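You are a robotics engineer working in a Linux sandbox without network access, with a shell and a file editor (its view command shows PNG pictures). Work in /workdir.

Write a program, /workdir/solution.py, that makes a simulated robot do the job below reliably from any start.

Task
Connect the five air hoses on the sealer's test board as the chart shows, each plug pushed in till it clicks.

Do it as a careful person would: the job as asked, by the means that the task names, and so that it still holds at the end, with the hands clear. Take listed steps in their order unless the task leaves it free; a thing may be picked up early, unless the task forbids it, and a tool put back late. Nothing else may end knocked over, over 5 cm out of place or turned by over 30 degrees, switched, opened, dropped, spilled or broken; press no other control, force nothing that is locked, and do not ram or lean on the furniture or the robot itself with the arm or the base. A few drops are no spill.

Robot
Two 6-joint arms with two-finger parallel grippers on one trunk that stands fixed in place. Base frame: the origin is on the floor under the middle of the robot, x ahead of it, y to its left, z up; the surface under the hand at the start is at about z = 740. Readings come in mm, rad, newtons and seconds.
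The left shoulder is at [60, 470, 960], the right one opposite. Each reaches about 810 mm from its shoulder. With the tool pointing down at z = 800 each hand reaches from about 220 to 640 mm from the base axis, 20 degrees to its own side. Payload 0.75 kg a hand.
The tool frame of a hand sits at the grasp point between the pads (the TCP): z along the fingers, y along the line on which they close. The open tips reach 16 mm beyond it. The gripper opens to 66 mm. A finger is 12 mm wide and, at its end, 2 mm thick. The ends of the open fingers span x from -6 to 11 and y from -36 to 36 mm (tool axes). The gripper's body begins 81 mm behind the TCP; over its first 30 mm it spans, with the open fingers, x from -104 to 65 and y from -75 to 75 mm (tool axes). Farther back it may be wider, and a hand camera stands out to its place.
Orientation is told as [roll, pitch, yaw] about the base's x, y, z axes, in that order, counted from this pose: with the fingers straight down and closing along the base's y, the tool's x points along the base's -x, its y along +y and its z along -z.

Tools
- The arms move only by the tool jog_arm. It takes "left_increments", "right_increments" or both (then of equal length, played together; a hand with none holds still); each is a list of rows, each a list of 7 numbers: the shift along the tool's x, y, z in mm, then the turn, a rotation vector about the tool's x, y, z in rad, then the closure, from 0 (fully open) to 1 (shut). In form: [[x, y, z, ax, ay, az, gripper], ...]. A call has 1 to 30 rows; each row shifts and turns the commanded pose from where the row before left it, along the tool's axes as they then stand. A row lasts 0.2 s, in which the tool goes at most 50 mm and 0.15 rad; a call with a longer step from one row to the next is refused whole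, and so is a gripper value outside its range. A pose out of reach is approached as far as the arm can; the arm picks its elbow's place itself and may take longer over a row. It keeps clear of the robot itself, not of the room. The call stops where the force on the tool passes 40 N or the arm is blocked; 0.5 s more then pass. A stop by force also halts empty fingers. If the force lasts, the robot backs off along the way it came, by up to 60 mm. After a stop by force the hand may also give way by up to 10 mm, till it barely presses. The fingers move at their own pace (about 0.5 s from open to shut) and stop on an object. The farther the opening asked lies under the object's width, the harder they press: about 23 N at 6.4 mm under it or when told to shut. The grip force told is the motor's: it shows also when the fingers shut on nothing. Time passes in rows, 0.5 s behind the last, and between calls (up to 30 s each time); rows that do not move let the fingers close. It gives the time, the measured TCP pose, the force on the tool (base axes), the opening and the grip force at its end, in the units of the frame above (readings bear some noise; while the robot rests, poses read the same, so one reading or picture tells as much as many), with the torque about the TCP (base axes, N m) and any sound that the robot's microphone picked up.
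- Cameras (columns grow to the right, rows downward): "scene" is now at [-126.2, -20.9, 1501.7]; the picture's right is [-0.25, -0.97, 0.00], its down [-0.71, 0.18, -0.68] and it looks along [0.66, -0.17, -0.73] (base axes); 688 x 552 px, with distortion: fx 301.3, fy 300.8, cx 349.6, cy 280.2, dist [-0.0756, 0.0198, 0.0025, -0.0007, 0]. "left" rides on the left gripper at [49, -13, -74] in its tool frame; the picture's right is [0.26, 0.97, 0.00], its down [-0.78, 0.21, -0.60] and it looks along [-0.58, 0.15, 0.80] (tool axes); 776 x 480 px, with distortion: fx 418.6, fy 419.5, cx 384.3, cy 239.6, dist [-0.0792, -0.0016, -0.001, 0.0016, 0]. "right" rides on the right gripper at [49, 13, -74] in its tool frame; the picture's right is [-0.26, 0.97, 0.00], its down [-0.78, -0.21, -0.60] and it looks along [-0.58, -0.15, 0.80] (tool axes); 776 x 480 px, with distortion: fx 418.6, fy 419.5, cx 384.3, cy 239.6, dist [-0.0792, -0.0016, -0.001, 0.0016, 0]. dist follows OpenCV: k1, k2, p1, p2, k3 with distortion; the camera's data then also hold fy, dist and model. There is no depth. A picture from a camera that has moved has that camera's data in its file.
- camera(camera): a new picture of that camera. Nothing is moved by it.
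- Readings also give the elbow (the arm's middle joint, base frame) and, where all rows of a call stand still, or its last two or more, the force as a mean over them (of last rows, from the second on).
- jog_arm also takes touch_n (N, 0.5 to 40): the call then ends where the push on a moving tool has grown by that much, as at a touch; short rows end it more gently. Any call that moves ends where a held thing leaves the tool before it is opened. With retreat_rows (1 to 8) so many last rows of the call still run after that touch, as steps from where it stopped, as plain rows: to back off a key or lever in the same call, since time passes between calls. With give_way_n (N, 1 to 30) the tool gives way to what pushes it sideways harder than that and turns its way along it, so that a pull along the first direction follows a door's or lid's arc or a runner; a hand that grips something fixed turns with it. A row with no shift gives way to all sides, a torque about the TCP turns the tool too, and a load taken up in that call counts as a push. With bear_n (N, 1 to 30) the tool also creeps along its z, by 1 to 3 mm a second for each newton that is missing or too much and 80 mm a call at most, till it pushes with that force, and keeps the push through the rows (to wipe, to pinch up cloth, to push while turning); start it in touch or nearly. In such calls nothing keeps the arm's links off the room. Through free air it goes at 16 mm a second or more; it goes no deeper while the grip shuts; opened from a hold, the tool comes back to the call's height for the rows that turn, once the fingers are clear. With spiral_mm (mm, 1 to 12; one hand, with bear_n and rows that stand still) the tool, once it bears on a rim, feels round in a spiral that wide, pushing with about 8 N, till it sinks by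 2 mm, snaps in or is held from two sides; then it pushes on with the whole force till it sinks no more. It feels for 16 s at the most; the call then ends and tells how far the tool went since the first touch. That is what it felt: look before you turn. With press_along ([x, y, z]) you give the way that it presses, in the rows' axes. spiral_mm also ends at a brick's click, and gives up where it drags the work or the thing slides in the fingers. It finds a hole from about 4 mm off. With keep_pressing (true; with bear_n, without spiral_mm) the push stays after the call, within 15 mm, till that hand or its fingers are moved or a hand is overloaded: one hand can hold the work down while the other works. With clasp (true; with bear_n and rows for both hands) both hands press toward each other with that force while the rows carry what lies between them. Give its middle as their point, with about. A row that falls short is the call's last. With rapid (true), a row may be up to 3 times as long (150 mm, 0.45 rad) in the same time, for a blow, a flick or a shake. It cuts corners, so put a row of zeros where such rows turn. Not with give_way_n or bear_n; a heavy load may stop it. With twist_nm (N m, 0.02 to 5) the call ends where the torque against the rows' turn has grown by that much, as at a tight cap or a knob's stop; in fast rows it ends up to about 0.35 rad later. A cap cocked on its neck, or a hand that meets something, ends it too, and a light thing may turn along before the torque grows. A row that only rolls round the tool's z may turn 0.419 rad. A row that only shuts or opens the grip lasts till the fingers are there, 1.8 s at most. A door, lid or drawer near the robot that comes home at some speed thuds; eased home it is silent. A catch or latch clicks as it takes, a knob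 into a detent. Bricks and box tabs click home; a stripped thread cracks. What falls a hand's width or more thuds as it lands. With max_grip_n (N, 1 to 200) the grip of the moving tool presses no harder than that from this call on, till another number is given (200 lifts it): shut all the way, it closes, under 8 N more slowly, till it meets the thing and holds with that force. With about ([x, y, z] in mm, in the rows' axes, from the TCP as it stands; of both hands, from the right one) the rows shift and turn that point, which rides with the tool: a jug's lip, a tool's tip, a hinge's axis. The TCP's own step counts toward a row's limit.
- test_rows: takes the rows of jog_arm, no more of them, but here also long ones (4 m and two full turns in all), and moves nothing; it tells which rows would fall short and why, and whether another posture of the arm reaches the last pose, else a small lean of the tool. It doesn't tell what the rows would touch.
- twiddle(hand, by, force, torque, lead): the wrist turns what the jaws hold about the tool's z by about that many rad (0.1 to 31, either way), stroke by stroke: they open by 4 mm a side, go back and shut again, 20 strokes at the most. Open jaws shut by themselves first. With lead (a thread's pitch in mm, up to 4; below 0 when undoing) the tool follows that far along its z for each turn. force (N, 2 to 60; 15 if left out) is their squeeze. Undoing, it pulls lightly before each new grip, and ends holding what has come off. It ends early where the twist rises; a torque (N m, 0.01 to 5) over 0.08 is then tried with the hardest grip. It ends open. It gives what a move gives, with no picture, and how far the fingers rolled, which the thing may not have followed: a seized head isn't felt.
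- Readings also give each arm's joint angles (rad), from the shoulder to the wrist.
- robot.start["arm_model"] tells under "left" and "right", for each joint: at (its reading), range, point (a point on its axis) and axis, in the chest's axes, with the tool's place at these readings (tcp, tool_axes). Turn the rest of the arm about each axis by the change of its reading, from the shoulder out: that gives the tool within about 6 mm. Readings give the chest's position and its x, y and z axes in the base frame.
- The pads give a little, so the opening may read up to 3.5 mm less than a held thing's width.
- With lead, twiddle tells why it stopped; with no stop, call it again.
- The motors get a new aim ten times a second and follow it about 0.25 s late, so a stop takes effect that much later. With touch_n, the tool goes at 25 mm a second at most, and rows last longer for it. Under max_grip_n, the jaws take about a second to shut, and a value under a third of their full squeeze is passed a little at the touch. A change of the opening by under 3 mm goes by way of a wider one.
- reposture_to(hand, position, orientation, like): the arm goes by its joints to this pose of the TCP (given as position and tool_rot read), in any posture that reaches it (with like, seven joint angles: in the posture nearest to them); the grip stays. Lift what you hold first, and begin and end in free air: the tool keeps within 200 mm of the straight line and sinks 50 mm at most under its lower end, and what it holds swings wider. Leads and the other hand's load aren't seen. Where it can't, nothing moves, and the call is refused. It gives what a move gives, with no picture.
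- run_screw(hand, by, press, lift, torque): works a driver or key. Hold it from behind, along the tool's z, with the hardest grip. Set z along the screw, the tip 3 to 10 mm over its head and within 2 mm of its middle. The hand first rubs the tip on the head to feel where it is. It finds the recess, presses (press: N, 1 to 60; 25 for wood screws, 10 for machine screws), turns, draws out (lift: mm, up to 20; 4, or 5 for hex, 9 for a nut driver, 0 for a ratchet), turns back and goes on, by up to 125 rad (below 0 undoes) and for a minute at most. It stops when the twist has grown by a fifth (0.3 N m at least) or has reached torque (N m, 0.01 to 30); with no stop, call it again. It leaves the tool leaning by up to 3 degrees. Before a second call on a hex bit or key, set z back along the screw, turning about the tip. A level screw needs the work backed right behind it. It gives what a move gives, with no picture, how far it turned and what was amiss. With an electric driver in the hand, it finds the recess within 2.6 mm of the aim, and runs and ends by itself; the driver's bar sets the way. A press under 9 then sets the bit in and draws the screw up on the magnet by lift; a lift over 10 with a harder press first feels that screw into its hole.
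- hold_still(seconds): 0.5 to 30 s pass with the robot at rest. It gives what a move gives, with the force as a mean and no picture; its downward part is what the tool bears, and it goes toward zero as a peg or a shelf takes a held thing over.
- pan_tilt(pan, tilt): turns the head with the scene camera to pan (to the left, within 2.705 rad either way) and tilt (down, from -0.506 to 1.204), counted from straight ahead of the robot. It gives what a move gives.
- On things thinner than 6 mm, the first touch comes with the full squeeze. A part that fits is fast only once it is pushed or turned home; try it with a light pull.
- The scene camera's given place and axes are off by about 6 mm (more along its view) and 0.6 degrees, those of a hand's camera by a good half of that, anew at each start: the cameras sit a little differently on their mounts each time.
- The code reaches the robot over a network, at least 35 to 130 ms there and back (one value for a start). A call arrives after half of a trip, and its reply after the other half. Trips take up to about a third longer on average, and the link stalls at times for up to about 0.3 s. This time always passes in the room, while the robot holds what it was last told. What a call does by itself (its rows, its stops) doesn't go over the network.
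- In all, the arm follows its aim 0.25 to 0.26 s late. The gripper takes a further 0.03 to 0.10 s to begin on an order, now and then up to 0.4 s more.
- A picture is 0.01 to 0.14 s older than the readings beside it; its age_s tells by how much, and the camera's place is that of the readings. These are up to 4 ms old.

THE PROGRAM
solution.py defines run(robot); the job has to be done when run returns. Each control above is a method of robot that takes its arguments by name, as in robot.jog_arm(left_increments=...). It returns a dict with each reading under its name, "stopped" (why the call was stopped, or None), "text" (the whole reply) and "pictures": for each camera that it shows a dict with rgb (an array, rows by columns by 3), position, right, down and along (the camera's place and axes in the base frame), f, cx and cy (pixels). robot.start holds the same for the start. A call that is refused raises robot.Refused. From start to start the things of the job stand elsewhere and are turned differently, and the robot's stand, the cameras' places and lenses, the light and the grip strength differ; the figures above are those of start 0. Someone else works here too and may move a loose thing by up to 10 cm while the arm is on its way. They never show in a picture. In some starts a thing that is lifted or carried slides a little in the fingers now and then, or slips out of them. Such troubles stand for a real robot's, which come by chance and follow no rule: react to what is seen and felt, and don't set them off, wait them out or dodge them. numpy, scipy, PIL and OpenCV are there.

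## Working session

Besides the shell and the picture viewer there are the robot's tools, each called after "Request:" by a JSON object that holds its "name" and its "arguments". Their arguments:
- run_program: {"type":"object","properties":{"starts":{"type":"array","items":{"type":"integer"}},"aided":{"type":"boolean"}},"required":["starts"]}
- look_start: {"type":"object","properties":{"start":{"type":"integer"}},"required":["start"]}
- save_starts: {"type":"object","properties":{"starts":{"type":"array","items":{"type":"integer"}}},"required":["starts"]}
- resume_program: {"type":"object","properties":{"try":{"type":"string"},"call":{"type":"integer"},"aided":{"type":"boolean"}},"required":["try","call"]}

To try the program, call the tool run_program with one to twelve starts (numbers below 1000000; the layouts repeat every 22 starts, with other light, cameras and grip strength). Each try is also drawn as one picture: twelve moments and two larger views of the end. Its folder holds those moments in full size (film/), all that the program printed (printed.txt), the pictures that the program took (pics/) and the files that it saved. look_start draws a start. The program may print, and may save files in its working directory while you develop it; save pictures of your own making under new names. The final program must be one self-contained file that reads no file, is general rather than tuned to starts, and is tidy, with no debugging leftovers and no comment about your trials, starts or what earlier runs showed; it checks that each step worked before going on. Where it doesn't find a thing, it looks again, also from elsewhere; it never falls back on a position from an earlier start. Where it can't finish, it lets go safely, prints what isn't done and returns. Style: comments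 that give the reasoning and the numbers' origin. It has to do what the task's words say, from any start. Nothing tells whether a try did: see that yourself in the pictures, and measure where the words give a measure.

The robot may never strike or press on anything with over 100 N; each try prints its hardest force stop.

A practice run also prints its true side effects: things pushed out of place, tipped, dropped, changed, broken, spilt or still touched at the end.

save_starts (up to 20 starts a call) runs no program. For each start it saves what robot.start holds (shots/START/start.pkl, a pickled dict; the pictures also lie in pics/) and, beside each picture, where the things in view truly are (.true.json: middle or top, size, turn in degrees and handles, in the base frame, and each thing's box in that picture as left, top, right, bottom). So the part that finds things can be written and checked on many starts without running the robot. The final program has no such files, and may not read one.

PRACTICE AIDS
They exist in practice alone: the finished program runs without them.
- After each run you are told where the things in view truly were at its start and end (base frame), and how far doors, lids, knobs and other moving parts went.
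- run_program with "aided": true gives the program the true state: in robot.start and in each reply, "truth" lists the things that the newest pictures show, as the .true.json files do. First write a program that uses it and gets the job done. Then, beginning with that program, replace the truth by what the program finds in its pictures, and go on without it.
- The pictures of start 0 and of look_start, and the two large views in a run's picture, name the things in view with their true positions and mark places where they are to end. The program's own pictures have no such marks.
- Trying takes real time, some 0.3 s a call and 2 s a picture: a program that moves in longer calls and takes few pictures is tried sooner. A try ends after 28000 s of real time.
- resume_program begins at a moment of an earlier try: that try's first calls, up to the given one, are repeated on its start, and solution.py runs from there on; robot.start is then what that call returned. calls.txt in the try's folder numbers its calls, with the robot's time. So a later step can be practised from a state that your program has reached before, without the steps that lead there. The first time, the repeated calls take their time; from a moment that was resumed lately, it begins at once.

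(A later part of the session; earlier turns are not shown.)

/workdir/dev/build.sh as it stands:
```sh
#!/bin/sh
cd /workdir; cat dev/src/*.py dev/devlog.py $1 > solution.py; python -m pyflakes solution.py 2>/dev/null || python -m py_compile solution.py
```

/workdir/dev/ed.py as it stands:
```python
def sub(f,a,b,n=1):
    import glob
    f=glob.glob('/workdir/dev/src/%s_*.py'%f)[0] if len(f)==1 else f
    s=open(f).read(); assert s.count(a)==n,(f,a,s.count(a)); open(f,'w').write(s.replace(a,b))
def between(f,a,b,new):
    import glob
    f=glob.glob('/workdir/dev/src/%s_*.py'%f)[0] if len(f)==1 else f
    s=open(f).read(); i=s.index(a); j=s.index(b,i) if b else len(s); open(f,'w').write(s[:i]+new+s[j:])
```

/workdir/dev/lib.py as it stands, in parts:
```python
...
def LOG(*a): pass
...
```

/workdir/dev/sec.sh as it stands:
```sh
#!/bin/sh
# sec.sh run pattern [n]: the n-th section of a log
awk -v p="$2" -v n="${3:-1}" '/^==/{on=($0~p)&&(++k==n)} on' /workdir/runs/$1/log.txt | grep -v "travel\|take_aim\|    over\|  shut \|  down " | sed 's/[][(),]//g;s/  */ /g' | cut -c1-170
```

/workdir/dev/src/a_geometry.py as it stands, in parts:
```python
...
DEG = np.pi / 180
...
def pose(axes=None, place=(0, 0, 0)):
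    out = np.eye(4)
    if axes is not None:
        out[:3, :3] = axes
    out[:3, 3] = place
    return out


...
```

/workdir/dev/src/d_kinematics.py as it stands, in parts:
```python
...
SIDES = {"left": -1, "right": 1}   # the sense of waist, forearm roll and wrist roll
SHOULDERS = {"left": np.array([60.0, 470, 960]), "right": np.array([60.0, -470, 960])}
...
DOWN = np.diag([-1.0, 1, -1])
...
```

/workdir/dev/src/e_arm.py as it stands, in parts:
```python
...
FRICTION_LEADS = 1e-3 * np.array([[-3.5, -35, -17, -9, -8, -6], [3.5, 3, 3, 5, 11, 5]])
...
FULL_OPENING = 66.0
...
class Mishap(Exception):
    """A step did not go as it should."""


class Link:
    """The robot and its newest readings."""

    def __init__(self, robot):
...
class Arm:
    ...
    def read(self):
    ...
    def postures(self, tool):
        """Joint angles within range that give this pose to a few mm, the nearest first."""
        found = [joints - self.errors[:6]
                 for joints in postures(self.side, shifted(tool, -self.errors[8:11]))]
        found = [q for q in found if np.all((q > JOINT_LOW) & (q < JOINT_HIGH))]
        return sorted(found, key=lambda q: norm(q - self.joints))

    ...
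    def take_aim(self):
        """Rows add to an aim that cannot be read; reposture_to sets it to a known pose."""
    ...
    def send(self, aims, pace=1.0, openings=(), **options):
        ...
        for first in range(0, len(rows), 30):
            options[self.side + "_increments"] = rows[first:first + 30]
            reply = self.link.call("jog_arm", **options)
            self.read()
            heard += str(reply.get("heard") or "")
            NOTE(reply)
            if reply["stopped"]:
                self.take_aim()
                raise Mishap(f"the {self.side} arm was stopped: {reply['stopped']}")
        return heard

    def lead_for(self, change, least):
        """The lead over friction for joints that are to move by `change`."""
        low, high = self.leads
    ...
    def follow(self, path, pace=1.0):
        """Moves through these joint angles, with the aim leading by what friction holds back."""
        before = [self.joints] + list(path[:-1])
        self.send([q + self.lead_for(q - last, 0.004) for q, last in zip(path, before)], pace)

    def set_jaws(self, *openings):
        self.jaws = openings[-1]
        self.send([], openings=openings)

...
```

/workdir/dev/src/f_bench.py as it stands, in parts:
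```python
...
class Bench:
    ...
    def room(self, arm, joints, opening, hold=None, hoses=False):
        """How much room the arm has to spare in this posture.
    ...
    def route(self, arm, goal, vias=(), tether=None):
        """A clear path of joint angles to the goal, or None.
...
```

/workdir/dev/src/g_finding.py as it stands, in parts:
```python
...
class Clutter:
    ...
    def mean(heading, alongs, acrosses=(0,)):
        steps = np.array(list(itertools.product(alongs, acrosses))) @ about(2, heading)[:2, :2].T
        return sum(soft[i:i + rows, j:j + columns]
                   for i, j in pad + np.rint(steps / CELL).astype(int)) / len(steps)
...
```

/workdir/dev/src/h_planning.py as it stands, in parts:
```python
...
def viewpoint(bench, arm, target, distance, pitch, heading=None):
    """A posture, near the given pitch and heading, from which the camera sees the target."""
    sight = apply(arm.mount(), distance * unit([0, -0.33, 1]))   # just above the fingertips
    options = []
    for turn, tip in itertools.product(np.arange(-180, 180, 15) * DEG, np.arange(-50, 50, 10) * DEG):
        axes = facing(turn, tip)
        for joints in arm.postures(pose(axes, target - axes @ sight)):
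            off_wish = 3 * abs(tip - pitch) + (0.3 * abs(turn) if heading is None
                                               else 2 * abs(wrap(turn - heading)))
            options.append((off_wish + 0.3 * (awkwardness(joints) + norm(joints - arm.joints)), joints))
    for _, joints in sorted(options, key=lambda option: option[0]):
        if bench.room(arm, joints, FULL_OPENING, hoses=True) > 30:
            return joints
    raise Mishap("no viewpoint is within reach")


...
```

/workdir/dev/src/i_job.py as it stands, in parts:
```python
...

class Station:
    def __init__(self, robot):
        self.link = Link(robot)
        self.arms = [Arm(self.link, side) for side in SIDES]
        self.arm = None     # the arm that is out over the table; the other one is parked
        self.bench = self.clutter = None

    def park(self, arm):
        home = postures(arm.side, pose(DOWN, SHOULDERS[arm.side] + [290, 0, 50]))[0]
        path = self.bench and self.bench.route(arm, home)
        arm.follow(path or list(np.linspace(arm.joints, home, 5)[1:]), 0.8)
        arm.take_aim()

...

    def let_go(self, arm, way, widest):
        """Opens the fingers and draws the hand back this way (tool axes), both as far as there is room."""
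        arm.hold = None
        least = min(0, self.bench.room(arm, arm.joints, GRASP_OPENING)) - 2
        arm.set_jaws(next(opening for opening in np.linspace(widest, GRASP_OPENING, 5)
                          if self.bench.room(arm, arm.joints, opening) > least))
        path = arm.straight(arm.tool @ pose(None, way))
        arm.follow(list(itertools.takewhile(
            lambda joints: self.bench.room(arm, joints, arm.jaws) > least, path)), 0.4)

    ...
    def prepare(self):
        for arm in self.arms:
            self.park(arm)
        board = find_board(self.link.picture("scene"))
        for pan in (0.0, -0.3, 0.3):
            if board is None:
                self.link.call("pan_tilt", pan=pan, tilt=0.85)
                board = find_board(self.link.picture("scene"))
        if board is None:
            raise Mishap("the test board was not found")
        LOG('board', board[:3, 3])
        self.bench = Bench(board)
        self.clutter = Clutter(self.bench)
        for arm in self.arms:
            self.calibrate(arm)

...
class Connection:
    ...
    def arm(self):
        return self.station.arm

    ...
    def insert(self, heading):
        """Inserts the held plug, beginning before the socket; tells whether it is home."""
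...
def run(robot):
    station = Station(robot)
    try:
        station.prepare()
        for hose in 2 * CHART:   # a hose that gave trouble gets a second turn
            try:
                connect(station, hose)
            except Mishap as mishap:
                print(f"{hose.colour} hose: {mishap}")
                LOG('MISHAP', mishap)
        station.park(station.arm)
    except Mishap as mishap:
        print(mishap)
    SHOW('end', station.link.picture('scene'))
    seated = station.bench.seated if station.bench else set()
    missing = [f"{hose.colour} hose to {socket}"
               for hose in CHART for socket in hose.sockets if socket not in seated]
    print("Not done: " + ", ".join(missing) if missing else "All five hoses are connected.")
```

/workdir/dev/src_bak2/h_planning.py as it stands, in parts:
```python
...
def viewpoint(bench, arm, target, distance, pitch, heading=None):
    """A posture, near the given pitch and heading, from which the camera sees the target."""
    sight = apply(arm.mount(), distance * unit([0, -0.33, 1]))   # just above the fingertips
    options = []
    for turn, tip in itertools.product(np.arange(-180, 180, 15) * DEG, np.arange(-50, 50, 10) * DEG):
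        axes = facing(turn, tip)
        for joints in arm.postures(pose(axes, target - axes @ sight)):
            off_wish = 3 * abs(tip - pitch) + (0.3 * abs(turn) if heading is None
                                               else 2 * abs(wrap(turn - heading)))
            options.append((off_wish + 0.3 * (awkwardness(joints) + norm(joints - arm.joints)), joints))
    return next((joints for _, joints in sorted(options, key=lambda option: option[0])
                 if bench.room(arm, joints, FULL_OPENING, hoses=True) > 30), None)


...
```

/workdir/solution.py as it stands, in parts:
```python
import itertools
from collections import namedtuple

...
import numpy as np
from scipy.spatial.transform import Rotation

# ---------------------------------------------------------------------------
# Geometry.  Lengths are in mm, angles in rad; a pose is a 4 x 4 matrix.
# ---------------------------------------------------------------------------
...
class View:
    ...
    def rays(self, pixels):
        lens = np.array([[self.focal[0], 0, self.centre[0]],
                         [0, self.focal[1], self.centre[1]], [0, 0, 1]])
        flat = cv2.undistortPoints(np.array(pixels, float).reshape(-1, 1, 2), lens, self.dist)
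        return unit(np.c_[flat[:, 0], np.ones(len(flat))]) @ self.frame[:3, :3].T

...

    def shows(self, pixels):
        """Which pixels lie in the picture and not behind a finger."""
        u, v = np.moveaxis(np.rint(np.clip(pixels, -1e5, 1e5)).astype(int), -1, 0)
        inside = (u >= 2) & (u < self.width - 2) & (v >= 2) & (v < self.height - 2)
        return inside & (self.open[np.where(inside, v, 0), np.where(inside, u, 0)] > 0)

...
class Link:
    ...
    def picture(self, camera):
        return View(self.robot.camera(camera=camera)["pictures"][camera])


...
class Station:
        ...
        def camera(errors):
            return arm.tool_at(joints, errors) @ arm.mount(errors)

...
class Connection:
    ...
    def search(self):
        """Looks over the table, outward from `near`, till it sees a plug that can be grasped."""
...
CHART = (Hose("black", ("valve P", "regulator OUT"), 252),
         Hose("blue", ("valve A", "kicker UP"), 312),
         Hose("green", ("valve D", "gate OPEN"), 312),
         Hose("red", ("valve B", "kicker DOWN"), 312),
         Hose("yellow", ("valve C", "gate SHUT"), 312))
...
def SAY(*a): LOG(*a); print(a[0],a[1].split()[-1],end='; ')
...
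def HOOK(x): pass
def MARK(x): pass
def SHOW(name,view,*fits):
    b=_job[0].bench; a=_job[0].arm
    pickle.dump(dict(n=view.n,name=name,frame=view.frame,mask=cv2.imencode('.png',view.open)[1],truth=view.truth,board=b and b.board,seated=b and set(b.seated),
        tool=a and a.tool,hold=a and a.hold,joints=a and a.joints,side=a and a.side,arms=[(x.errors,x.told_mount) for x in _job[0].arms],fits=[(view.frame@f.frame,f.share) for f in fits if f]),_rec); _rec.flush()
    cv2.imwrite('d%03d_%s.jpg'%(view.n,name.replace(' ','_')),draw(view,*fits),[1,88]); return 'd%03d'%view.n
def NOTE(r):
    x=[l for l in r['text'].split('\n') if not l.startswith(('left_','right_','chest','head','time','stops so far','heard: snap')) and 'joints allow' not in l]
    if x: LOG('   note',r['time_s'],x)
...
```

```bash
cd /workdir; cat dev/src/g_finding.py; cat dev/ed.py; cat dev/trail.py
```

```text
# ---------------------------------------------------------------------------
# Finding the board and the plugs.
# ---------------------------------------------------------------------------

BOARD_SHARE = 0.4   # a true fit finds over 45 % of the board's edges, a false one under 35 %
# Hues of the log colours; orange, the paddles' colour, is there to be told from red.
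HUES = {"red": 1 * DEG, "orange": 31 * DEG, "yellow": 52 * DEG, "green": 140 * DEG,
        "blue": -153 * DEG}
# A plug lies flat, or rests on its tip and its sleeve's edge, or hangs from its hose.
DIPS = np.array([0, 19, 42]) * DEG
CELL = 1.5   # mm per cell of the table's map
MAP = np.stack(np.meshgrid(np.arange(TABLE_FRONT - 15, 125, CELL),
                           np.arange(-TABLE_SIDE - 15, TABLE_SIDE + 15, CELL), 0, indexing="ij"),
               -1)[:, :, 0]


def find_board(view):
    """The board's pose from a picture of the scene camera, or None."""
    def near(guess, turn, shift):
        cov = spread([0.006, 0.006, turn], [shift, shift, 6])
        return Fit(view, board_edges, inverse(view.frame) @ guess, cov).run(2)

    rough = max((near(pose(None, [x, y, TABLE_Z]), 4 * DEG, 35)
                 for x in (450, 550, 650) for y in range(-300, 301, 100)), key=lambda fit: fit.score)
    fit = near(view.frame @ rough.frame, DEG, 5)
    SHOW('scene', view, fit)
    if fit.share < BOARD_SHARE:
        return None
    found = view.frame @ fit.frame
    return pose(axes_from(EZ, found[:3, 0]), [*found[:2, 3], TABLE_Z])


def finger_silhouette(views):
    """What stays dark in all of a hand's pictures, as a picture: its fingers."""
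    grey = np.sort([view.rgb.mean(2) for view in views], 0)[len(views) // 2:].mean(0)
    logs = (40 * np.log(grey + 1)).astype(np.uint8)
    level = np.exp(cv2.threshold(logs, 0, 255, cv2.THRESH_OTSU)[0] / 40)
    return np.dstack([200 * np.clip(grey / level, 0.9, 1.3)] * 3).astype(np.float32)


def log_colours(view, pixels):
    """Log colours against the picture's median, which is the grey of table or plate."""
    grey = np.median(view.rgb[::4, ::4][view.open[::4, ::4] > 0], 0)
    return np.log(view.colours(pixels) / grey + 0.08)


def hues(logs):
    """The index in HUES of the hue nearest to log colours, and how vivid they are, from 0 to 1."""
    red, green, blue = np.moveaxis(logs, -1, 0)
    chroma = (2 * red - green - blue) / np.sqrt(6) + 1j * (green - blue) / np.sqrt(2)
    nearest = np.argmin([np.abs(wrap(np.angle(chroma) - hue)) for hue in HUES.values()], 0)
    return nearest, np.clip(np.abs(chroma) / 0.2 - 0.7, 0, 1)   # green, the palest, has 0.4 or more


def likeness(logs, colour):
    """How much log colours are like a hose's colour, from 0 to 1."""
    nearest, vivid = hues(logs)
    return 1 - vivid if colour == "black" else vivid * (nearest == list(HUES).index(colour))


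def patches(logs, colour, width):
    """Where a map of log colours has this colour over so many cells' width."""
    return cv2.erode(np.uint8(likeness(logs, colour) > 0.7), np.ones((width, width))) > 0


class Clutter:
    """A map of where coloured hoses were last seen on the table."""

    def __init__(self, bench):
        self.bench = bench
        self.maps = {colour: np.zeros(MAP.shape[:2], bool) for colour in TINTS if colour != "black"}

    def note(self, view):
        places = apply(self.bench.board, MAP + HOSE_RADIUS * EZ)
        pixels = view.project(places)
        logs = log_colours(view, pixels)
        seen = view.shows(pixels) & (unit(view.frame[:3, 3] - places)[..., 2] > 0.5)
        for colour, cells in self.maps.items():
            cells[seen] = patches(logs, colour, 2)[seen]

    def gaps(self, points, own_colour):
        """How far points are from the nearest hose of another colour, seen from above."""
        taken = np.any([cells for colour, cells in self.maps.items() if colour != own_colour], 0)
        distances = CELL * np.minimum(cv2.distanceTransform(np.uint8(~taken), cv2.DIST_L2, 5), FAR)
        cells = np.rint((apply(self.bench.to_board, points) - MAP[0, 0])[..., :2] / CELL).astype(int)
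        return distances[tuple(np.moveaxis(np.clip(cells, 0, np.array(taken.shape) - 1), -1, 0))]


def colours_beside(view, plug, own_colour):
    """The colours of other hoses that show right beside a held plug, as thick as if they were as near."""
    grid = np.stack(np.meshgrid(0, np.arange(-20, 20, 0.5), np.arange(-50, 30, 0.5)), -1)[:, 0]
    pixels = view.project(apply(plug, grid))
    logs = log_colours(view, pixels) * view.shows(pixels)[..., None]
    return {colour for colour in set(TINTS) - {"black", own_colour} if patches(logs, colour, 4).sum() > 15}


def sampler(plane):
    """Gives a function that reads a softened map a little way off each of its cells."""
    pad, (rows, columns) = 20, plane.shape
    soft = np.pad(cv2.GaussianBlur(plane.astype(np.float32), (0, 0), 0.8), pad, "edge")

    def mean(heading, alongs, acrosses=(0,)):
        steps = np.array(list(itertools.product(alongs, acrosses))) @ about(2, heading)[:2, :2].T
        return sum(soft[i:i + rows, j:j + columns]
                   for i, j in pad + np.rint(steps / CELL).astype(int)) / len(steps)
    return mean


def coloured_mark(like, heading):
    """A sleeve fills a strip 11 mm wide with its colour; a bare hose fills a third of it."""
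    alongs = (-9, -3, 3, 9)
    return like(heading, alongs, (-4.5, -1.5, 1.5, 4.5)) - 1.4 * like(heading, alongs, (-12, 12)) - 0.2


def black_mark(bright, heading, scale):
    """A black sleeve is told by the steel at both its ends: the brightness steps up there
    along its axis, but not beside it.  This holds on the black plate as on the table."""
    sleeve = np.max([bright(heading, [scale * along], half) for along in (-8, 0, 8)
                     for half in ((-4, -1.5), (1.5, 4))], 0)
    beside = {side: bright(heading, scale * np.array([-6, 0, 6]), [10.5 * side]) for side in (1, -1)}
    steps, own_steps = [], []
    for end in scale * np.array([(15.5, 18, 20), (-15.5, -18, -20)]):
        steps.append(np.tanh(bright(heading, end) - sleeve))
        around = np.max([bright(heading, end, [8 * side]) - beside[side] for side in beside], 0)
        own_steps.append(np.maximum(steps[-1] - np.maximum(around, 0), 0))
    outline = np.maximum(np.minimum(*beside.values()) - sleeve, 0)   # seen on the table alone
    return np.minimum(np.mean(own_steps, 0) + 0.5 * (np.min(own_steps, 0) + outline),
                      2.5 * np.min(steps, 0))


def sleeve_marks(view, board, colour):
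    """Places and headings at which the picture, laid flat on the table, looks like a sleeve."""
    places = apply(board, MAP + SLEEVE_RADIUS * EZ)
    pixels = view.project(places)
    logs = log_colours(view, pixels)
    like, bright = sampler(likeness(logs, colour)), sampler(logs.min(2))
    headings = np.arange(16) * np.pi / 16
    if colour == "black":   # a tilted plug looks shorter or longer
        marks = np.array([np.max([black_mark(bright, heading, scale) for scale in (0.75, 1, 1.2)], 0)
                          * like(heading, (-6, 0, 6)) for heading in headings])
    else:
        marks = np.array([coloured_mark(like, heading) for heading in headings])
    best = marks.max(0) * cv2.erode(view.shows(pixels).astype(np.uint8), np.ones((9, 9)))
    peaks = np.argwhere((best > 0.27) & (best == cv2.dilate(best, np.ones((13, 13)))))
    MARK([(places[tuple(c)], best[tuple(c)], headings[marks[(..., *c)].argmax()]) for c in peaks])
    return [(places[i, j], headings[marks[:, i, j].argmax()])
            for i, j in sorted(peaks, key=lambda cell: -best[tuple(cell)])]


def lying(place, heading):
    """The pose of a plug that lies flat; its x axis points up."""
    return pose(axes_from([np.cos(heading), np.sin(heading), 0], EZ), place)


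def plug_surface(view, frame, first, last):
    """Log colours of a stretch of a plug's near side: rows along it, columns across."""
    eye, along = inverse(frame)[:3, 3], np.linspace(first, last, 9)
    angles = np.arctan2(eye[1], eye[0]) + np.linspace(-0.7, 0.7, 5)
    ring = np.c_[np.cos(angles), np.sin(angles), 0 * angles]
    points = np.multiply.outer(np.interp(along, *PLUG_PROFILE.T), ring) + np.outer(along, EZ)[:, None]
    return log_colours(view, view.pixels(apply(frame, points)))


def fit_plug(view, colour, guess, cov, steel_tint=BRIGHTER):
    """Fits a plug near a pose in the base frame; `found` tells whether one is there."""
    fit = Fit(view, lambda eye: plug_edges(colour, steel_tint, eye), inverse(view.frame) @ guess, cov)
    fit.pose = view.frame @ fit.run().frame
    fit.striking = colour != "black" or looks_black(view, fit.frame)
    if colour == "black" and fit.support and fit.striking:   # on the black plate only its steel has edges
        along = fit.edges["at"][:, 2]
        steel = (norm(fit.edges["at"][:, :2]) + fit.edges["round"] < 5.5) & (along >= PLUG_TAIL)
        ends = [fit.agree[end].sum() / max(end.sum(), 12)
                for end in (steel & (along < 0), steel & (along > 0))]
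        fit.share = max(fit.share, np.sqrt(np.prod(ends)))
    fit.found = fit.share > 0.25 and likeness(plug_surface(view, fit.frame, -9, 9), colour).mean() > 0.4
    return fit


def looks_black(view, frame):
    """Whether a fitted plug has an evenly dark sleeve between bright steel ends.

    True plugs step up by about 1 in log brightness and vary by under 0.06 along the sleeve."""
    ferrule, sleeve, stem = (plug_surface(view, frame, *stretch).mean(2)
                             for stretch in ((-20.5, -14.5), (-9, 9), (15, 21.5)))
    return (ferrule.mean() > np.median(sleeve) + 0.45 and stem.mean() > np.median(sleeve) + 0.2
            and np.std(sleeve - sleeve.mean(0)) < 0.12)


def sense_evidence(view, colour, frame):
    """How much a fitted plug's tail looks like a tail: wide steel that ends early, then hose."""
    across = unit(np.cross(EZ, inverse(frame)[:3, 3]))

    def logs(acrosses, alongs):
        points = np.multiply.outer(acrosses, across)[:, None] + np.outer(alongs, EZ)
        return log_colours(view, view.pixels(apply(frame, points)))

    cone = np.arange(-18, -13)
    strips = logs(np.arange(-6, 7), np.arange(-28.5, -25)).mean(1) @ TINTS[colour]
    return (3 * (logs([-3.5, 3.5], cone) - logs([-6, 6], cone)).mean()
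            + (strips[4:-4] - np.maximum(strips[:-8], strips[8:])).max()
            + 0.5 * (logs([-1, 0, 1], [22.5]) - logs([-1, 0, 1], [-23.5])).mean())


def settled(bench, eye, place, axis):
    """The pose of a plug that is seen at a place, slid along the line of sight till it rests."""
    axes = axes_from(axis, EZ)
    underside = np.array([[-3.5, 0, PLUG_TAIL], [-SLEEVE_RADIUS, 0, -SLEEVE_HALF],
                          [-SLEEVE_RADIUS, 0, SLEEVE_HALF], [-STEM_RADIUS, 0, PLUG_TIP]]) @ axes.T
    places = eye + np.outer(np.arange(70, norm(place - eye) + 80), unit(place - eye))
    free = np.cumprod(bench.gaps(places) > 0) * np.all([bench.gaps(places + point) > -0.5
                                                        for point in underside], 0)
    return pose(axes, places[free > 0][-1] if free.any() else place)


def fit_loose_plug(view, bench, colour, guess, leeway):
    """Fits a plug in full view that may point either way, and may have its tail in the air."""
    eye = view.frame[:3, 3]
    rough = fit_plug(view, colour, guess, spread([0.15, 0.05, 0.001], [2, leeway, leeway])).pose
    # All axes in the plane of these two directions make the same line in the picture.
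    sight = unit(rough[:3, 3] - eye)
    level = unit(rough[:3, 2] - sight * rough[2, 2] / min(sight[2], -0.1))
    sunk = unit(sight - (sight @ level) * level)
    fits = []
    for sense, dip in itertools.product((1, -1), DIPS):
        turn = np.arcsin(np.sin(dip) / max(-sunk[2], np.sin(dip), 0.1))
        guess = settled(bench, eye, rough[:3, 3], sense * np.cos(turn) * level + np.sin(turn) * sunk)
        fits.append(fit_plug(view, colour, guess, spread([0.04, 0.1, 0.001], [2.5, 1.2, 1.2])))
    # The edges tell the dip, of which the flatter is likelier, but are unsure of the sense.
    fits = [max(same_sense, key=lambda fit: fit.score + 6 * fit.pose[2, 2])
            for same_sense in (fits[:len(DIPS)], fits[len(DIPS):])]
    fit = max(fits, key=lambda fit: fit.score + 9 * sense_evidence(view, colour, fit.frame))
    HOOK([fit])
    resting = settled(bench, eye, fit.pose[:3, 3], fit.pose[:3, 2])
    fit.pose = resting if resting[2, 3] > fit.pose[2, 3] + 2 else pose(resting[:3, :3], fit.pose[:3, 3])
    axis = np.outer(np.linspace(PLUG_TAIL, PLUG_TIP, 10), EZ)
    # Chance finds up to 35 % of the edges; a plug seen nearly end-on gives no sure pose.
    fit.found = (fit.found and fit.share > (0.35 if fit.striking else 0.48)
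                 and abs(fit.pose[:3, 2] @ sight) < 0.88
                 and view.shows(view.project(apply(fit.pose, axis))).mean() > 0.75)
    return fit


def in_plain_sight(view, bench, place):
    """Whether the camera looks down steeply on a place, with no part of the board between."""
    sight = unit(view.frame[:3, 3] - place)
    return sight[2] > 0.6 and bench.gaps(place + np.outer(np.arange(4, 100, 4), sight)).min() > 2


def loose_plugs(view, bench, colour):
    """The fits of the plugs of this colour that lie on the table or the board."""
    eye = view.frame[:3, 3]
    guesses = [settled(bench, eye, place, about(2, heading)[:, 0])
               for place, heading in sleeve_marks(view, bench.board, colour)[:40]
               if not bench.seated_along(eye, place)]
    guesses = [guess for guess in guesses if in_plain_sight(view, bench, guess[:3, 3])]
    low = [guess for guess in guesses if guess[2, 3] < TABLE_Z + 20]
    high = [guess for guess in guesses if guess[2, 3] >= TABLE_Z + 20]   # mostly labels and fittings
    fits = [fit_loose_plug(view, bench, colour, guess, 2.5) for guess in low[:4] + high[:2]]
    return [fit for fit in fits if fit.found]
def sub(f,a,b,n=1):
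    import glob
    f=glob.glob('/workdir/dev/src/%s_*.py'%f)[0] if len(f)==1 else f
    s=open(f).read(); assert s.count(a)==n,(f,a,s.count(a)); open(f,'w').write(s.replace(a,b))
def between(f,a,b,new):
    import glob
    f=glob.glob('/workdir/dev/src/%s_*.py'%f)[0] if len(f)==1 else f
    s=open(f).read(); i=s.index(a); j=s.index(b,i) if b else len(s); open(f,'w').write(s[:i]+new+s[j:])
import sys,glob,re
sys.path.insert(0,'/workdir/dev')
from lib import *
for d in sorted(glob.glob('/workdir/runs/%s_start*'%sys.argv[1])):
    t=open(d+'/log.txt').read(); b=LAY[int(d.split('start')[1])%22]; out=[]; seen=set()
    for s in t.split('\n== ')[1:]:
        h=s.split('\n')[0].split()
        if h[1]=='valve' or h[0] in seen: continue
        seen.add(h[0])
        m=re.search(r' pick (\w+) \w+ \[(.*?)\] \[(.*?)\] slant (\S+)',s)
        if m:
            p=np.array(m[2].split(),float); a=np.array(m[3].split(),float)
            out.append('%s %4d %4d %2d h%4d s%3d'%(h[0][:3],p[0]-b[0],p[1]-b[1],p[2]-740,np.degrees(np.arctan2(a[1],a[0])),float(m[4])))
    print(d[-2:],' | '.join(out))
```

```bash
cd /workdir; grep -h -B1 -A1 '^take_aim' runs/01[679]_*/log.txt | cut -c1-220 | head -60; grep -c '^take_aim' runs/01[679]_*/log.txt | cut -d: -f2 | tr '\n' ' '
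```

```text
take_aim left True [  0.7 -14.9  -9.    0.1   0.4  -0.2]
take_aim right True [ -0.4 -14.2  -9.8   1.1   3.5  -1.4]
board [ 532.1 -128.8  740. ]
--
d004 fingers 0.86 [ 0.1 -0.3  0.2] [ 0.4  0.3 -0.  -2.1  0.9 -0.6  0.1 -0.1  2.1 -2.1  1.7 -0.1  0.1  0.1  0.5  0.3  0.1  0.3  0.5  0.2]
take_aim left True [ -0.  -16.3  -6.7  -2.    1.5  -0.5]
  travel right 11 [ 28.  41.  41.   2. 108.  13.] lag [ 2. -4. 12. -2. -8.  1.]
--
 pick left blue [318.9 -96.6 747.1] [-0.1 -1.   0. ] slant 57.0 lean 0.0 along 0 24.0 cost 1.24
take_aim right True [ -0.7 -16.   -7.    0.    1.5  -1.5]
  travel left 24 [ 58.  44.  75.  37.  37. 120.] lag [-0. -1. -1.  4.  0.  5.]
--
== green valve D 377.7
take_aim left True [  1.7 -15.1  -8.3  -1.   -0.1   3. ]
  travel right 12 [ 42.  31.  63.  18. 102.  45.] lag [-0.  8.  0.  3. -2. -4.]
--
 pick left red [343.3   2.7 748.7] [-0.6  0.8 -0.1] slant 90.0 lean 0.0 along 0 24.0 cost 3.37
take_aim right True [  0.7 -16.   -7.   -3.    1.5  -1.6]
  travel left 20 [59. 36. 84.  2. 52.  4.] lag [-3.  8. -5.  1.  1. -5.]
--
== yellow valve C 617.7
take_aim left True [  0.  -15.6  -7.   -2.    1.2  -0.5]
  travel right 13 [ 42.  31.  63.  18. 102.  45.] lag [-1.  3.  1.  6.  1.  0.]
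--
IN gate SHUT d117
take_aim right True [ -0.  -15.6  -7.   -2.   -0.9  -0.5]
--
take_aim left True [  3.2 -13.5 -11.9  -2.1   5.8   1.7]
take_aim right True [  2.5 -13.1 -11.9  -3.1   4.4   3.2]
board [473.  -70.2 740. ]
--
d004 fingers 0.8 [ 0.4  0.2 -0.7] [ -0.7   0.1  -0.6   1.   -0.1   0.3  -0.2   0.2 -15.5   7.3  -0.9  -0.4   0.1   0.1  -0.1   0.1  -0.   -1.3  -1.2  12.2]
take_aim left True [  1.  -16.   -7.    2.1   1.5  -0.2]
  travel right 11 [ 36.  35.  51.   4. 103.  22.] lag [ 1. -3.  1.  3. -4.  6.]
--
 pick left blue [282.8 -10.3 749.3] [-0.1 -1.  -0.1] slant 57.0 lean 0.0 along 0 24.0 cost 1.09
take_aim right True [  0.3 -15.9  -6.7  -2.    1.2  -0.2]
  travel left 23 [ 58.  33.  94.  30.  34. 120.] lag [ 1.  6. -4.  0. -1.  4.]
--
  d051 search [263. -77.] [(([ 249., -111.,  747.]), ([ 0.1,  1. , -0. ]), (0.68))]
take_aim left True [  0.4 -15.3  -7.4  -2.    1.1  -0.1]
  travel right 5 [ 14. -12. 122.   3.  88.  12.] lag [-0. 19. -3.  5.  3.  2.]
--
 pick left red [287.5  62.7 748.2] [-0.5  0.8  0. ] slant 73.0 lean 0.0 along 0 24.0 cost 2.02
take_aim right True [  0.  -15.7  -7.3  -2.    1.5  -0.5]
  travel left 19 [60. 45. 67. -1. 86.  1.] lag [  2.  11. -12.   4.   5.   2.]
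--
 pick right yellow [221.3  -7.2 748.6] [-0.1 -1.   0. ] slant 73.0 lean -20.0 along 0 18 cost 5.67
take_aim left True [ -1.7 -15.7  -7.6   3.1   0.8  -3.2]
  travel right 20 [ 63.  54.  54.  10.  95. -26.] lag [ 2.  3.  4.  4. -6.  0.]
--
IN gate SHUT d116
take_aim right True [  0.3 -16.2  -6.1  -2.    0.8  -0.2]
--
take_aim left True [  2.1 -15.4  -8.2   0.1   0.1  -0.8]
take_aim right True [  2.1 -15.1  -8.5   1.1  -1.9  -1. ]
board [535.6 -90.  740. ]
--
d004 fingers 0.79 [ 0.4 -0.5  0.1] [ 0.9  0.4  0.1 -1.3 -0.5 -0.8  0.1 -0.3  6.6 -7.3  1.6 -0.1  0.4  0.2 -0.   0.1 -0.2  2.3  2.   5.5]
take_aim left True [  0.3 -17.   -6.   -2.   -0.5  -0.1]
8 8 8 8 8 8 11 10 10 8 8 10 8 10 8 9 8 8 8 8 8 8 8 8 13 9 8 8 9 8 8 8 8 10 22 8 
```

```bash
cd /workdir; grep -H -A3 -B2 'out of reach' runs/01[679]_*/log.txt | cut -c1-330 | head -50
```

```text
runs/017_start58/log.txt-  d053 search [312. -93.] [(([ 332., -136.,  747.]), ([-0.,  1., -0.]), (0.71))]
runs/017_start58/log.txt- pick right green [ 331.6 -135.7  747.1] [-0.  1. -0.] slant 57.0 lean 0.0 along 0 24.0 cost 1.16
runs/017_start58/log.txt:   note 308.2 ["left hand out of reach, approached as far as the arm can: row 25 (row 25: the arm can't take that pose from this posture; short by 24.0 mm and 0.105 rad)"]
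runs/017_start58/log.txt-take_aim left True [ -0.3 -16.3  -6.8   0.3   1.9  -1.3]
runs/017_start58/log.txt-  travel right 19 [ 38.  21. 117.  53.  33.  83.] lag [ 3. 10. -6.  1.  1.  7.]
runs/017_start58/log.txt-   d054 plug 0.71 True [ 332.3 -135.5  748.3] [-2.4 57.2  1.7]
--
runs/019_start440004/log.txt-IN kicker UP d073
runs/019_start440004/log.txt-== green valve D 468.0
runs/019_start440004/log.txt:   note 472.0 ["left hand out of reach, approached as far as the arm can: row 12 (row 12: the arm can't take that pose from this posture; short by 6.0 mm and 0.07 rad)"]
runs/019_start440004/log.txt-  travel left 28 [ 56.  44.  42.  15.  82. 135.] lag [  175.   442. -1085.  -781.  1442.  2199.]
runs/019_start440004/log.txt-take_aim left True [  0.1 -15.1  -6.9   3.4   1.2  -5.9]
runs/019_start440004/log.txt-  d074 search [309. -84.] [(([287., -26., 748.]), ([-0.1,  1. ,  0.1]), (0.73))]
--
runs/019_start990014/log.txt-  d112 search [323. -90.] [(([302., -26., 749.]), ([ 0. , -1. , -0.1]), (0.8))]
runs/019_start990014/log.txt- pick right yellow [301.8 -26.1 748.9] [ 0.  -1.  -0.1] slant 73.0 lean 0.0 along -2 24.0 cost 2.04
runs/019_start990014/log.txt:   note 701.2 ["left hand out of reach, approached as far as the arm can: row 24 (row 24: the arm can't take that pose from this posture; short by 4.0 mm and 0.017 rad)"]
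runs/019_start990014/log.txt-take_aim left True [  0.6 -15.   -8.6   0.7   1.5  -2.6]
runs/019_start990014/log.txt-  travel right 20 [ 63.  46.  66.  -6.  80. -28.] lag [ 1.  4. -1.  0. -1.  0.]
runs/019_start990014/log.txt-   d113 plug 0.7 True [302.3 -26.5 746.7] [  3.8 -57.2   0.8]
```

```bash
cd /workdir; for r in 017_start58 019_start440004 019_start990014; do echo $r; grep -E 'travel left|out of reach' runs/$r/log.txt | grep -B2 -A1 'out of reach' | cut -c1-150; done; python - <<'E'
import re,glob,numpy as np
rows=[]
for f in glob.glob('runs/01[679]_*/log.txt'):
    L=open(f).read().split('\n')
    for i,l in enumerate(L):
        m=re.match(r'\s+travel (\w+) (\d+) \[(.*?)\] lag \[(.*?)\]',l)
        if m:
            q=np.array(m[3].split(),float); lag=np.array(m[4].split(),float)
            nxt=L[i+1].split()
            kind=nxt[1] if len(nxt)>1 and nxt[0][0]=='d' else nxt[0]
            rows.append((kind,q,lag,f))
from collections import Counter
print(Counter(r[0] for r in rows))
print('j5<0',Counter(r[0] for r in rows if r[1][4]<0))
print('j4>110',Counter(r[0] for r in rows if abs(r[1][3])>110))
for r in rows:
    if np.abs(r[2][[0,1,2,4]]).max()>35: print(r)
for k in set(r[0] for r in rows):
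    z=[r[1] for r in rows if r[0]==k and r[1][4]<0]
    if z: print(k); print(np.array(z)[::max(1,len(z)//8)])
E
```

```text
017_start58
  travel left 20 [ 49.  43.  83. 101. -37. -72.] lag [  1.  -7.   6. -16.   0.  16.]
  travel left 20 [ 69.  39.  50. 166. -73.  41.] lag [ 1. -3.  7. -3. 10.  6.]
   note 308.2 ["left hand out of reach, approached as far as the arm can: row 25 (row 25: the arm can't take that pose from this posture; short by 24.
  travel left 13 [58. 36. 84. -2. 61.  3.] lag [ 1.  9. -4.  5. -1.  0.]
019_start440004
  travel left 13 [36. 45. 68. 18. 86. 45.] lag [-2.  9. -4.  3. -0. -2.]
  travel left 19 [ 47.  40.  95.  70. -35. -43.] lag [ 2.  2. -2. -2. -7.  1.]
   note 472.0 ["left hand out of reach, approached as far as the arm can: row 12 (row 12: the arm can't take that pose from this posture; short by 6.0
  travel left 28 [ 56.  44.  42.  15.  82. 135.] lag [  175.   442. -1085.  -781.  1442.  2199.]
019_start990014
  travel left 22 [ 47.  40.  97.  75. -40. -47.] lag [ 2.  7. -8.  1. -9.  1.]
  travel left 19 [ 69.  38.  52. 166. -72.  41.] lag [-1. -0.  2.  2. -2.  3.]
   note 701.2 ["left hand out of reach, approached as far as the arm can: row 24 (row 24: the arm can't take that pose from this posture; short by 4.0
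Counter({'search': 922, 'board': 862, 'plug': 484, 'set': 208, 'held': 194, 'take_aim': 2})
j5<0 Counter({'board': 186, 'search': 30, 'plug': 5, 'set': 1})
j4>110 Counter({'board': 43, 'search': 30, 'plug': 5, 'set': 1})
('take_aim', array([ 56.,  44.,  42.,  15.,  82., 135.]), array([  175.,   442., -1085.,  -781.,  1442.,  2199.]), 'runs/019_start440004/log.txt')
('board', array([ 56.,  48.,  59., -33.,  48.,  63.]), array([  0., -39.,  13.,  -4.,  -4.,   1.]), 'runs/016_start52/log.txt')
('take_aim', array([60., 57., 49., 11., 75., 97.]), array([  9., -19.,  43.,   7., -28.,   1.]), 'runs/019_start220000/log.txt')
set
[[ 72.  55.  54. 163. -77. -72.]]
board
[[  21.    8.  122. -142.  -30.  107.]
 [  51.   45.   90.   78.  -50.  -45.]
 [  22.    8.  123. -144.  -32.  112.]
 [  28.   12.  117. -144.  -28.  120.]
 [  25.   41.   89.  -90.  -30.   66.]
 [  21.   23.  126.   30.  -31.  -22.]
 [  41.   33.  105.   80.  -33.  -52.]
 [  22.    8.  122. -145.  -31.  112.]
 [  32.   22.  132.   50.  -40.  -18.]]
plug
[[  65.   44.   71.  159.  -70.  -75.]
 [  50.   32.   99.  134.  -29.   75.]
 [  37.   18.  126. -115.  -26. -140.]
 [  28.   56.   39. -163.  -95.    2.]
 [   2.   32.  105. -128.  -44.   48.]]
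search
[[  75.   31.   64.  164.  -70.   28.]
 [  82.   14.   90.  160.  -94.  139.]
 [  75.   33.   58.  165.  -75.   46.]
 [  46.  -12.  120.  165.  -87.  137.]
 [   1.   13.   92. -164.  -87. -123.]
 [  75.   33.   60.  165.  -73.   47.]
 [  45.  -10.  121.  165.  -84.  138.]
 [  79.   17.   87.  164.  -96.  151.]
 [  70.   38.   53.  165.  -70.   36.]
 [  69.   39.   50.  166.  -73.   41.]]
```

```bash
cd /workdir; cp -r dev/src dev/src_bak4; python - <<'E'
import sys; sys.path.insert(0,'dev')
from ed import *
sub('e','''    """A step did not go as it should."""
''','''    """A step did not go as it should."""


class CutShort(Mishap):
    """The robot ended a move early, at a row that it could not reach."""
''')
sub('e','''                raise Mishap(f"the {self.side} arm was stopped: {reply['stopped']}")
''','''                raise Mishap(f"the {self.side} arm was stopped: {reply['stopped']}")
            if "out of reach" in reply["text"]:
                self.take_aim()
                raise CutShort(f"the {self.side} arm fell short")
''')
between('i','    def park(self, arm):','    def let_go(','''    def reach(self, arm, joints, vias=(), tether=None):
        """Takes an arm to a posture by a clear way, and checks that it got there."""
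        for by_way_of in (vias, (), ()):
            path = self.bench.route(arm, joints, by_way_of, tether)
            if not path:
                raise Mishap(f"no clear way for the {arm.side} arm")
            try:
                arm.follow(path, 1.0 if arm.hold is None else 0.8)
            except CutShort:   # as where the wrist passes through straight: go on from there
                continue
            # A lag far beyond friction's means that the aim is not where it is reckoned to be.
            lag = arm.aim_joints - arm.joints - FRICTION_LEADS.mean(0)
            LOG('  travel', arm.side, len(path), np.round(joints / DEG), 'lag', np.round(1e3 * lag))
            if arm.aim_known and np.abs(lag[BENDING_JOINTS]).max() < 0.045:
                return
            arm.take_aim()
        if np.abs(joints - arm.joints)[BENDING_JOINTS].max() > 0.1:
            raise Mishap(f"the {arm.side} arm does not get there")

    def park(self):
        if self.arm:
            self.reach(self.arm, PARKED[self.arm.side])
            self.arm.take_aim()
            self.arm = None

    def travel(self, arm, joints, vias=(), tether=None):
        if arm is not self.arm:
            self.park()
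        self.arm = arm
        self.reach(arm, joints, vias, tether)

    def aim_camera(self, arm, *wish):
        """Brings the open hand to a viewpoint; tells whether it got there."""
        joints = viewpoint(self.bench, arm, *wish)
        if joints is None:
            return False
        try:
            self.travel(arm, joints)
            if arm.jaws != FULL_OPENING:
                arm.set_jaws(FULL_OPENING)
        except Mishap as mishap:
            print(f"A view is left out: {mishap}")
            return False
        return True

''')
sub('i','''        for arm in self.arms:
            self.park(arm)
''','''        for arm in self.arms:   # they begin high above everything; parked, they leave the view free
            arm.follow(list(np.linspace(arm.joints, PARKED[arm.side], 5)[1:]), 0.8)
            arm.take_aim()
''')
sub('i','station.park(station.arm)','station.park()')
sub('i','''

class Station:
''','''PARKED = {side: postures(side, pose(DOWN, SHOULDERS[side] + [290, 0, 50]))[0] for side in SIDES}
BENDING_JOINTS = [0, 1, 2, 4]   # the two rolls may trade angle where the wrist is nearly straight


class Station:
    """Both arms, and what is known of the bench."""

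''')
sub('h','''    """A posture, near the given pitch and heading, from which the camera sees the target."""''','''    """A posture, near the given pitch and heading, from which the camera sees the target, or None."""''')
sub('h','''    for _, joints in sorted(options, key=lambda option: option[0]):
        if bench.room(arm, joints, FULL_OPENING, hoses=True) > 30:
            return joints
    raise Mishap("no viewpoint is within reach")
''','''    return next((joints for _, joints in sorted(options, key=lambda option: option[0])
                 if bench.room(arm, joints, FULL_OPENING, hoses=True) > 30), None)
''')
E
grep -n 'rays\|on_level' dev/src/*.py dev/lib.py dev/devlog.py | head; grep -h 'MISHAP view' runs/01[679]*/log.txt | sort | uniq -c; grep -n 'self.arm\b' dev/src/i_job.py | head -60; python -m pyflakes --version; python -m pycodestyle --version; python -m vulture --version
```

```text
dev/src/b_edges.py:120:    def rays(self, pixels):
dev/src/b_edges.py:126:    def on_level(self, pixels, z):
dev/src/b_edges.py:127:        rays, eye = self.rays(pixels), self.frame[:3, 3]
dev/src/b_edges.py:128:        return eye + rays * ((z - eye[2]) / rays[:, 2:])
dev/src/c_shapes.py:81:    rays = ((edges["at"] + edges["out"] * edges["round"][:, None])[:, None]
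dev/src/c_shapes.py:83:    return edges[np.all(norm(rays[..., :2]) > np.interp(rays[..., 2], *PLUG_PROFILE.T) - 0.5, 1)]
      1 MISHAP view the left arm was stopped: stopped in row 9 (left hand): the held thing left the tool; the commanded pose is now the measured one
21:        self.arm = None     # the arm that is out over the table; the other one is parked
44:        if self.arm:
45:            self.reach(self.arm, PARKED[self.arm.side])
46:            self.arm.take_aim()
47:            self.arm = None
50:        if arm is not self.arm:
52:        self.arm = arm
172:            self.station.let_go(self.arm, -50 * EZ, GRASP_OPENING)
175:        SAY('IN', self.socket, SHOW('in', self.arm.look()))
209:            arm = min(self.station.arms, key=lambda a: SIDES[a.side] * target[1] - 240 * (a is self.arm))
262:        arm = self.arm
295:        if self.arm.opening < 3.5:   # the stem, the thinnest part of a plug, reads 4.5
296:            self.arm.hold = None
301:        arm = self.arm
318:        return 11.5 < self.arm.opening < 14 and -9 < along_of(self.arm.hold) < 5
322:        slant = slant_of(self.arm.hold)
323:        bite = 5 * abs(np.cos(slant)) - apply(inverse(self.arm.hold), FINGER_TIP.mean(0))[0]
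324:        LOG('   firm', self.arm.opening, bite, along_of(self.arm.hold))
332:        arm = self.arm
351:        arm = self.arm
375:            if self.arm.hold is not None:
379:        if self.arm.jaws < LOOK_OPENING:
380:            self.near = self.arm.tool[:3, 3]
382:            self.station.let_go(self.arm, HOVER * TOWARD_CAMERA, 50)
388:        arm = self.arm
406:            self.station.travel(self.arm, entry.joints, (front, in_line), self.tether)
417:        arm, outward = self.arm, -SIDES[self.arm.side]
437:        return apply(self.arm.tool @ self.arm.hold, PLUG_TIP * EZ)
441:        view = self.arm.look()
442:        fit = self.station.sight_board(self.arm, view)
448:        arm, mouth = self.arm, self.sight_socket()
479:        arm, push, heard = self.arm, 0.0, ""
python3.13: No module named pyflakes
python3.13: No module named pycodestyle
python3.13: No module named vulture
```

```bash
cd /workdir; python - <<'E'
import sys; sys.path.insert(0,'dev')
from ed import *
between('b','    def rays(self, pixels):','    def shows(self, pixels):','')
sub('a','import itertools\n','''"""Connects the five air hoses on the sealer's test board as its chart shows.

1. The head camera finds the board.  The arms' readings are off by degrees, so each arm
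   then calibrates itself by looking at the board with its hand's camera.
2. For each socket in CHART (the printed chart, copied line by line) a hand's camera finds
   a loose plug of that colour.  It is looked at twice more on the way down, and grasped.
3. The first plug of a hose is lifted high, to draw the hose out from among the others.
   A plug that lies awkwardly is set down and tipped in the fingers, or left for the other arm.
4. The plug's tip and the socket's mouth are measured in one picture.  The plug is pushed in
   with a limited force till it clicks, and tried with a light pull.

A step that does not work raises Mishap; the hand is then emptied and the plug sought anew.
"""

import itertools
''')
E
cat > dev/final.py <<'E'
import glob,re,ast,collections
s=''.join(open(f).read() for f in sorted(glob.glob('/workdir/dev/src/*.py')))
s=''.join(l for l in s.splitlines(True) if not re.match(r'\s*(LOG|SHOW|SAY|NOTE|HOOK|MARK)\(',l))
s=re.sub(r'\n+(# -{70,}\n# [A-Z])',r'\n\n\n\1',s).replace('Rotation\n\n\n#','Rotation\n\n#')
assert not re.search(r'\b(LOG|SHOW|SAY|NOTE|HOOK|MARK)\(',s)
t=ast.parse(s); open('/workdir/solution.py','w').write(s)
loads=collections.Counter(); defs=set()
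for n in ast.walk(t):
    if isinstance(n,ast.Name): (loads.update([n.id]) if isinstance(n.ctx,ast.Load) else defs.add(n.id))
    if isinstance(n,ast.Attribute): (loads.update([n.attr]) if isinstance(n.ctx,ast.Load) else defs.add(n.attr))
    if isinstance(n,(ast.FunctionDef,ast.ClassDef)): defs.add(n.name)
print('unused:',sorted(d for d in defs if not loads[d]))
import builtins
top={n.id for x in t.body if not isinstance(x,(ast.FunctionDef,ast.ClassDef)) for n in ast.walk(x) if isinstance(n,ast.Name) and isinstance(n.ctx,ast.Store)}|{x.name for x in t.body if isinstance(x,(ast.FunctionDef,ast.ClassDef))}|{'itertools','namedtuple','cv2','np','Rotation'}|set(dir(builtins))
fs=[x for x in t.body if isinstance(x,ast.FunctionDef)]+[y for x in t.body if isinstance(x,ast.ClassDef) for y in x.body if isinstance(y,ast.FunctionDef)]
for f in fs:
    st={n.id for n in ast.walk(f) if isinstance(n,ast.Name) and isinstance(n.ctx,ast.Store)}|{n.arg for n in ast.walk(f) if isinstance(n,ast.arg)}|{n.name for n in ast.walk(f) if isinstance(n,(ast.ExceptHandler,ast.FunctionDef)) and n.name and n is not f}
    ld={n.id for n in ast.walk(f) if isinstance(n,ast.Name) and isinstance(n.ctx,ast.Load)}
    if st-ld-{'_','self'}: print('unused in',f.name,st-ld-{'_','self'})
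    if ld-st-top: print('UNDEFINED in',f.name,ld-st-top)
L=s.split('\n'); print(len(L),'lines; longest',max(map(len,L)),'; over 105:',sum(len(l)>105 for l in L))
E
python dev/final.py; ls runs/017_start56 | grep -v '^d[0-9]'; cat dev/brief.sh; sh dev/build.sh
```

```text
unused: ['_', '__init__']
1970 lines; longest 110 ; over 105: 14
calls.txt
film
film.png
log.txt
pics
printed.txt
solution.py
views.pkl
#!/bin/sh
# brief.sh run pattern [n]
/workdir/dev/sec.sh "$@" | grep -v " board \|push \|firm\|pull\|try \|^M " | sed 's/slant /s/;s/lean /l/;s/along /a/;s/ True//;s/\.0\b//g;s/\([0-9]\)\. /\1 /g' | cut -c1-${W:-110}
```

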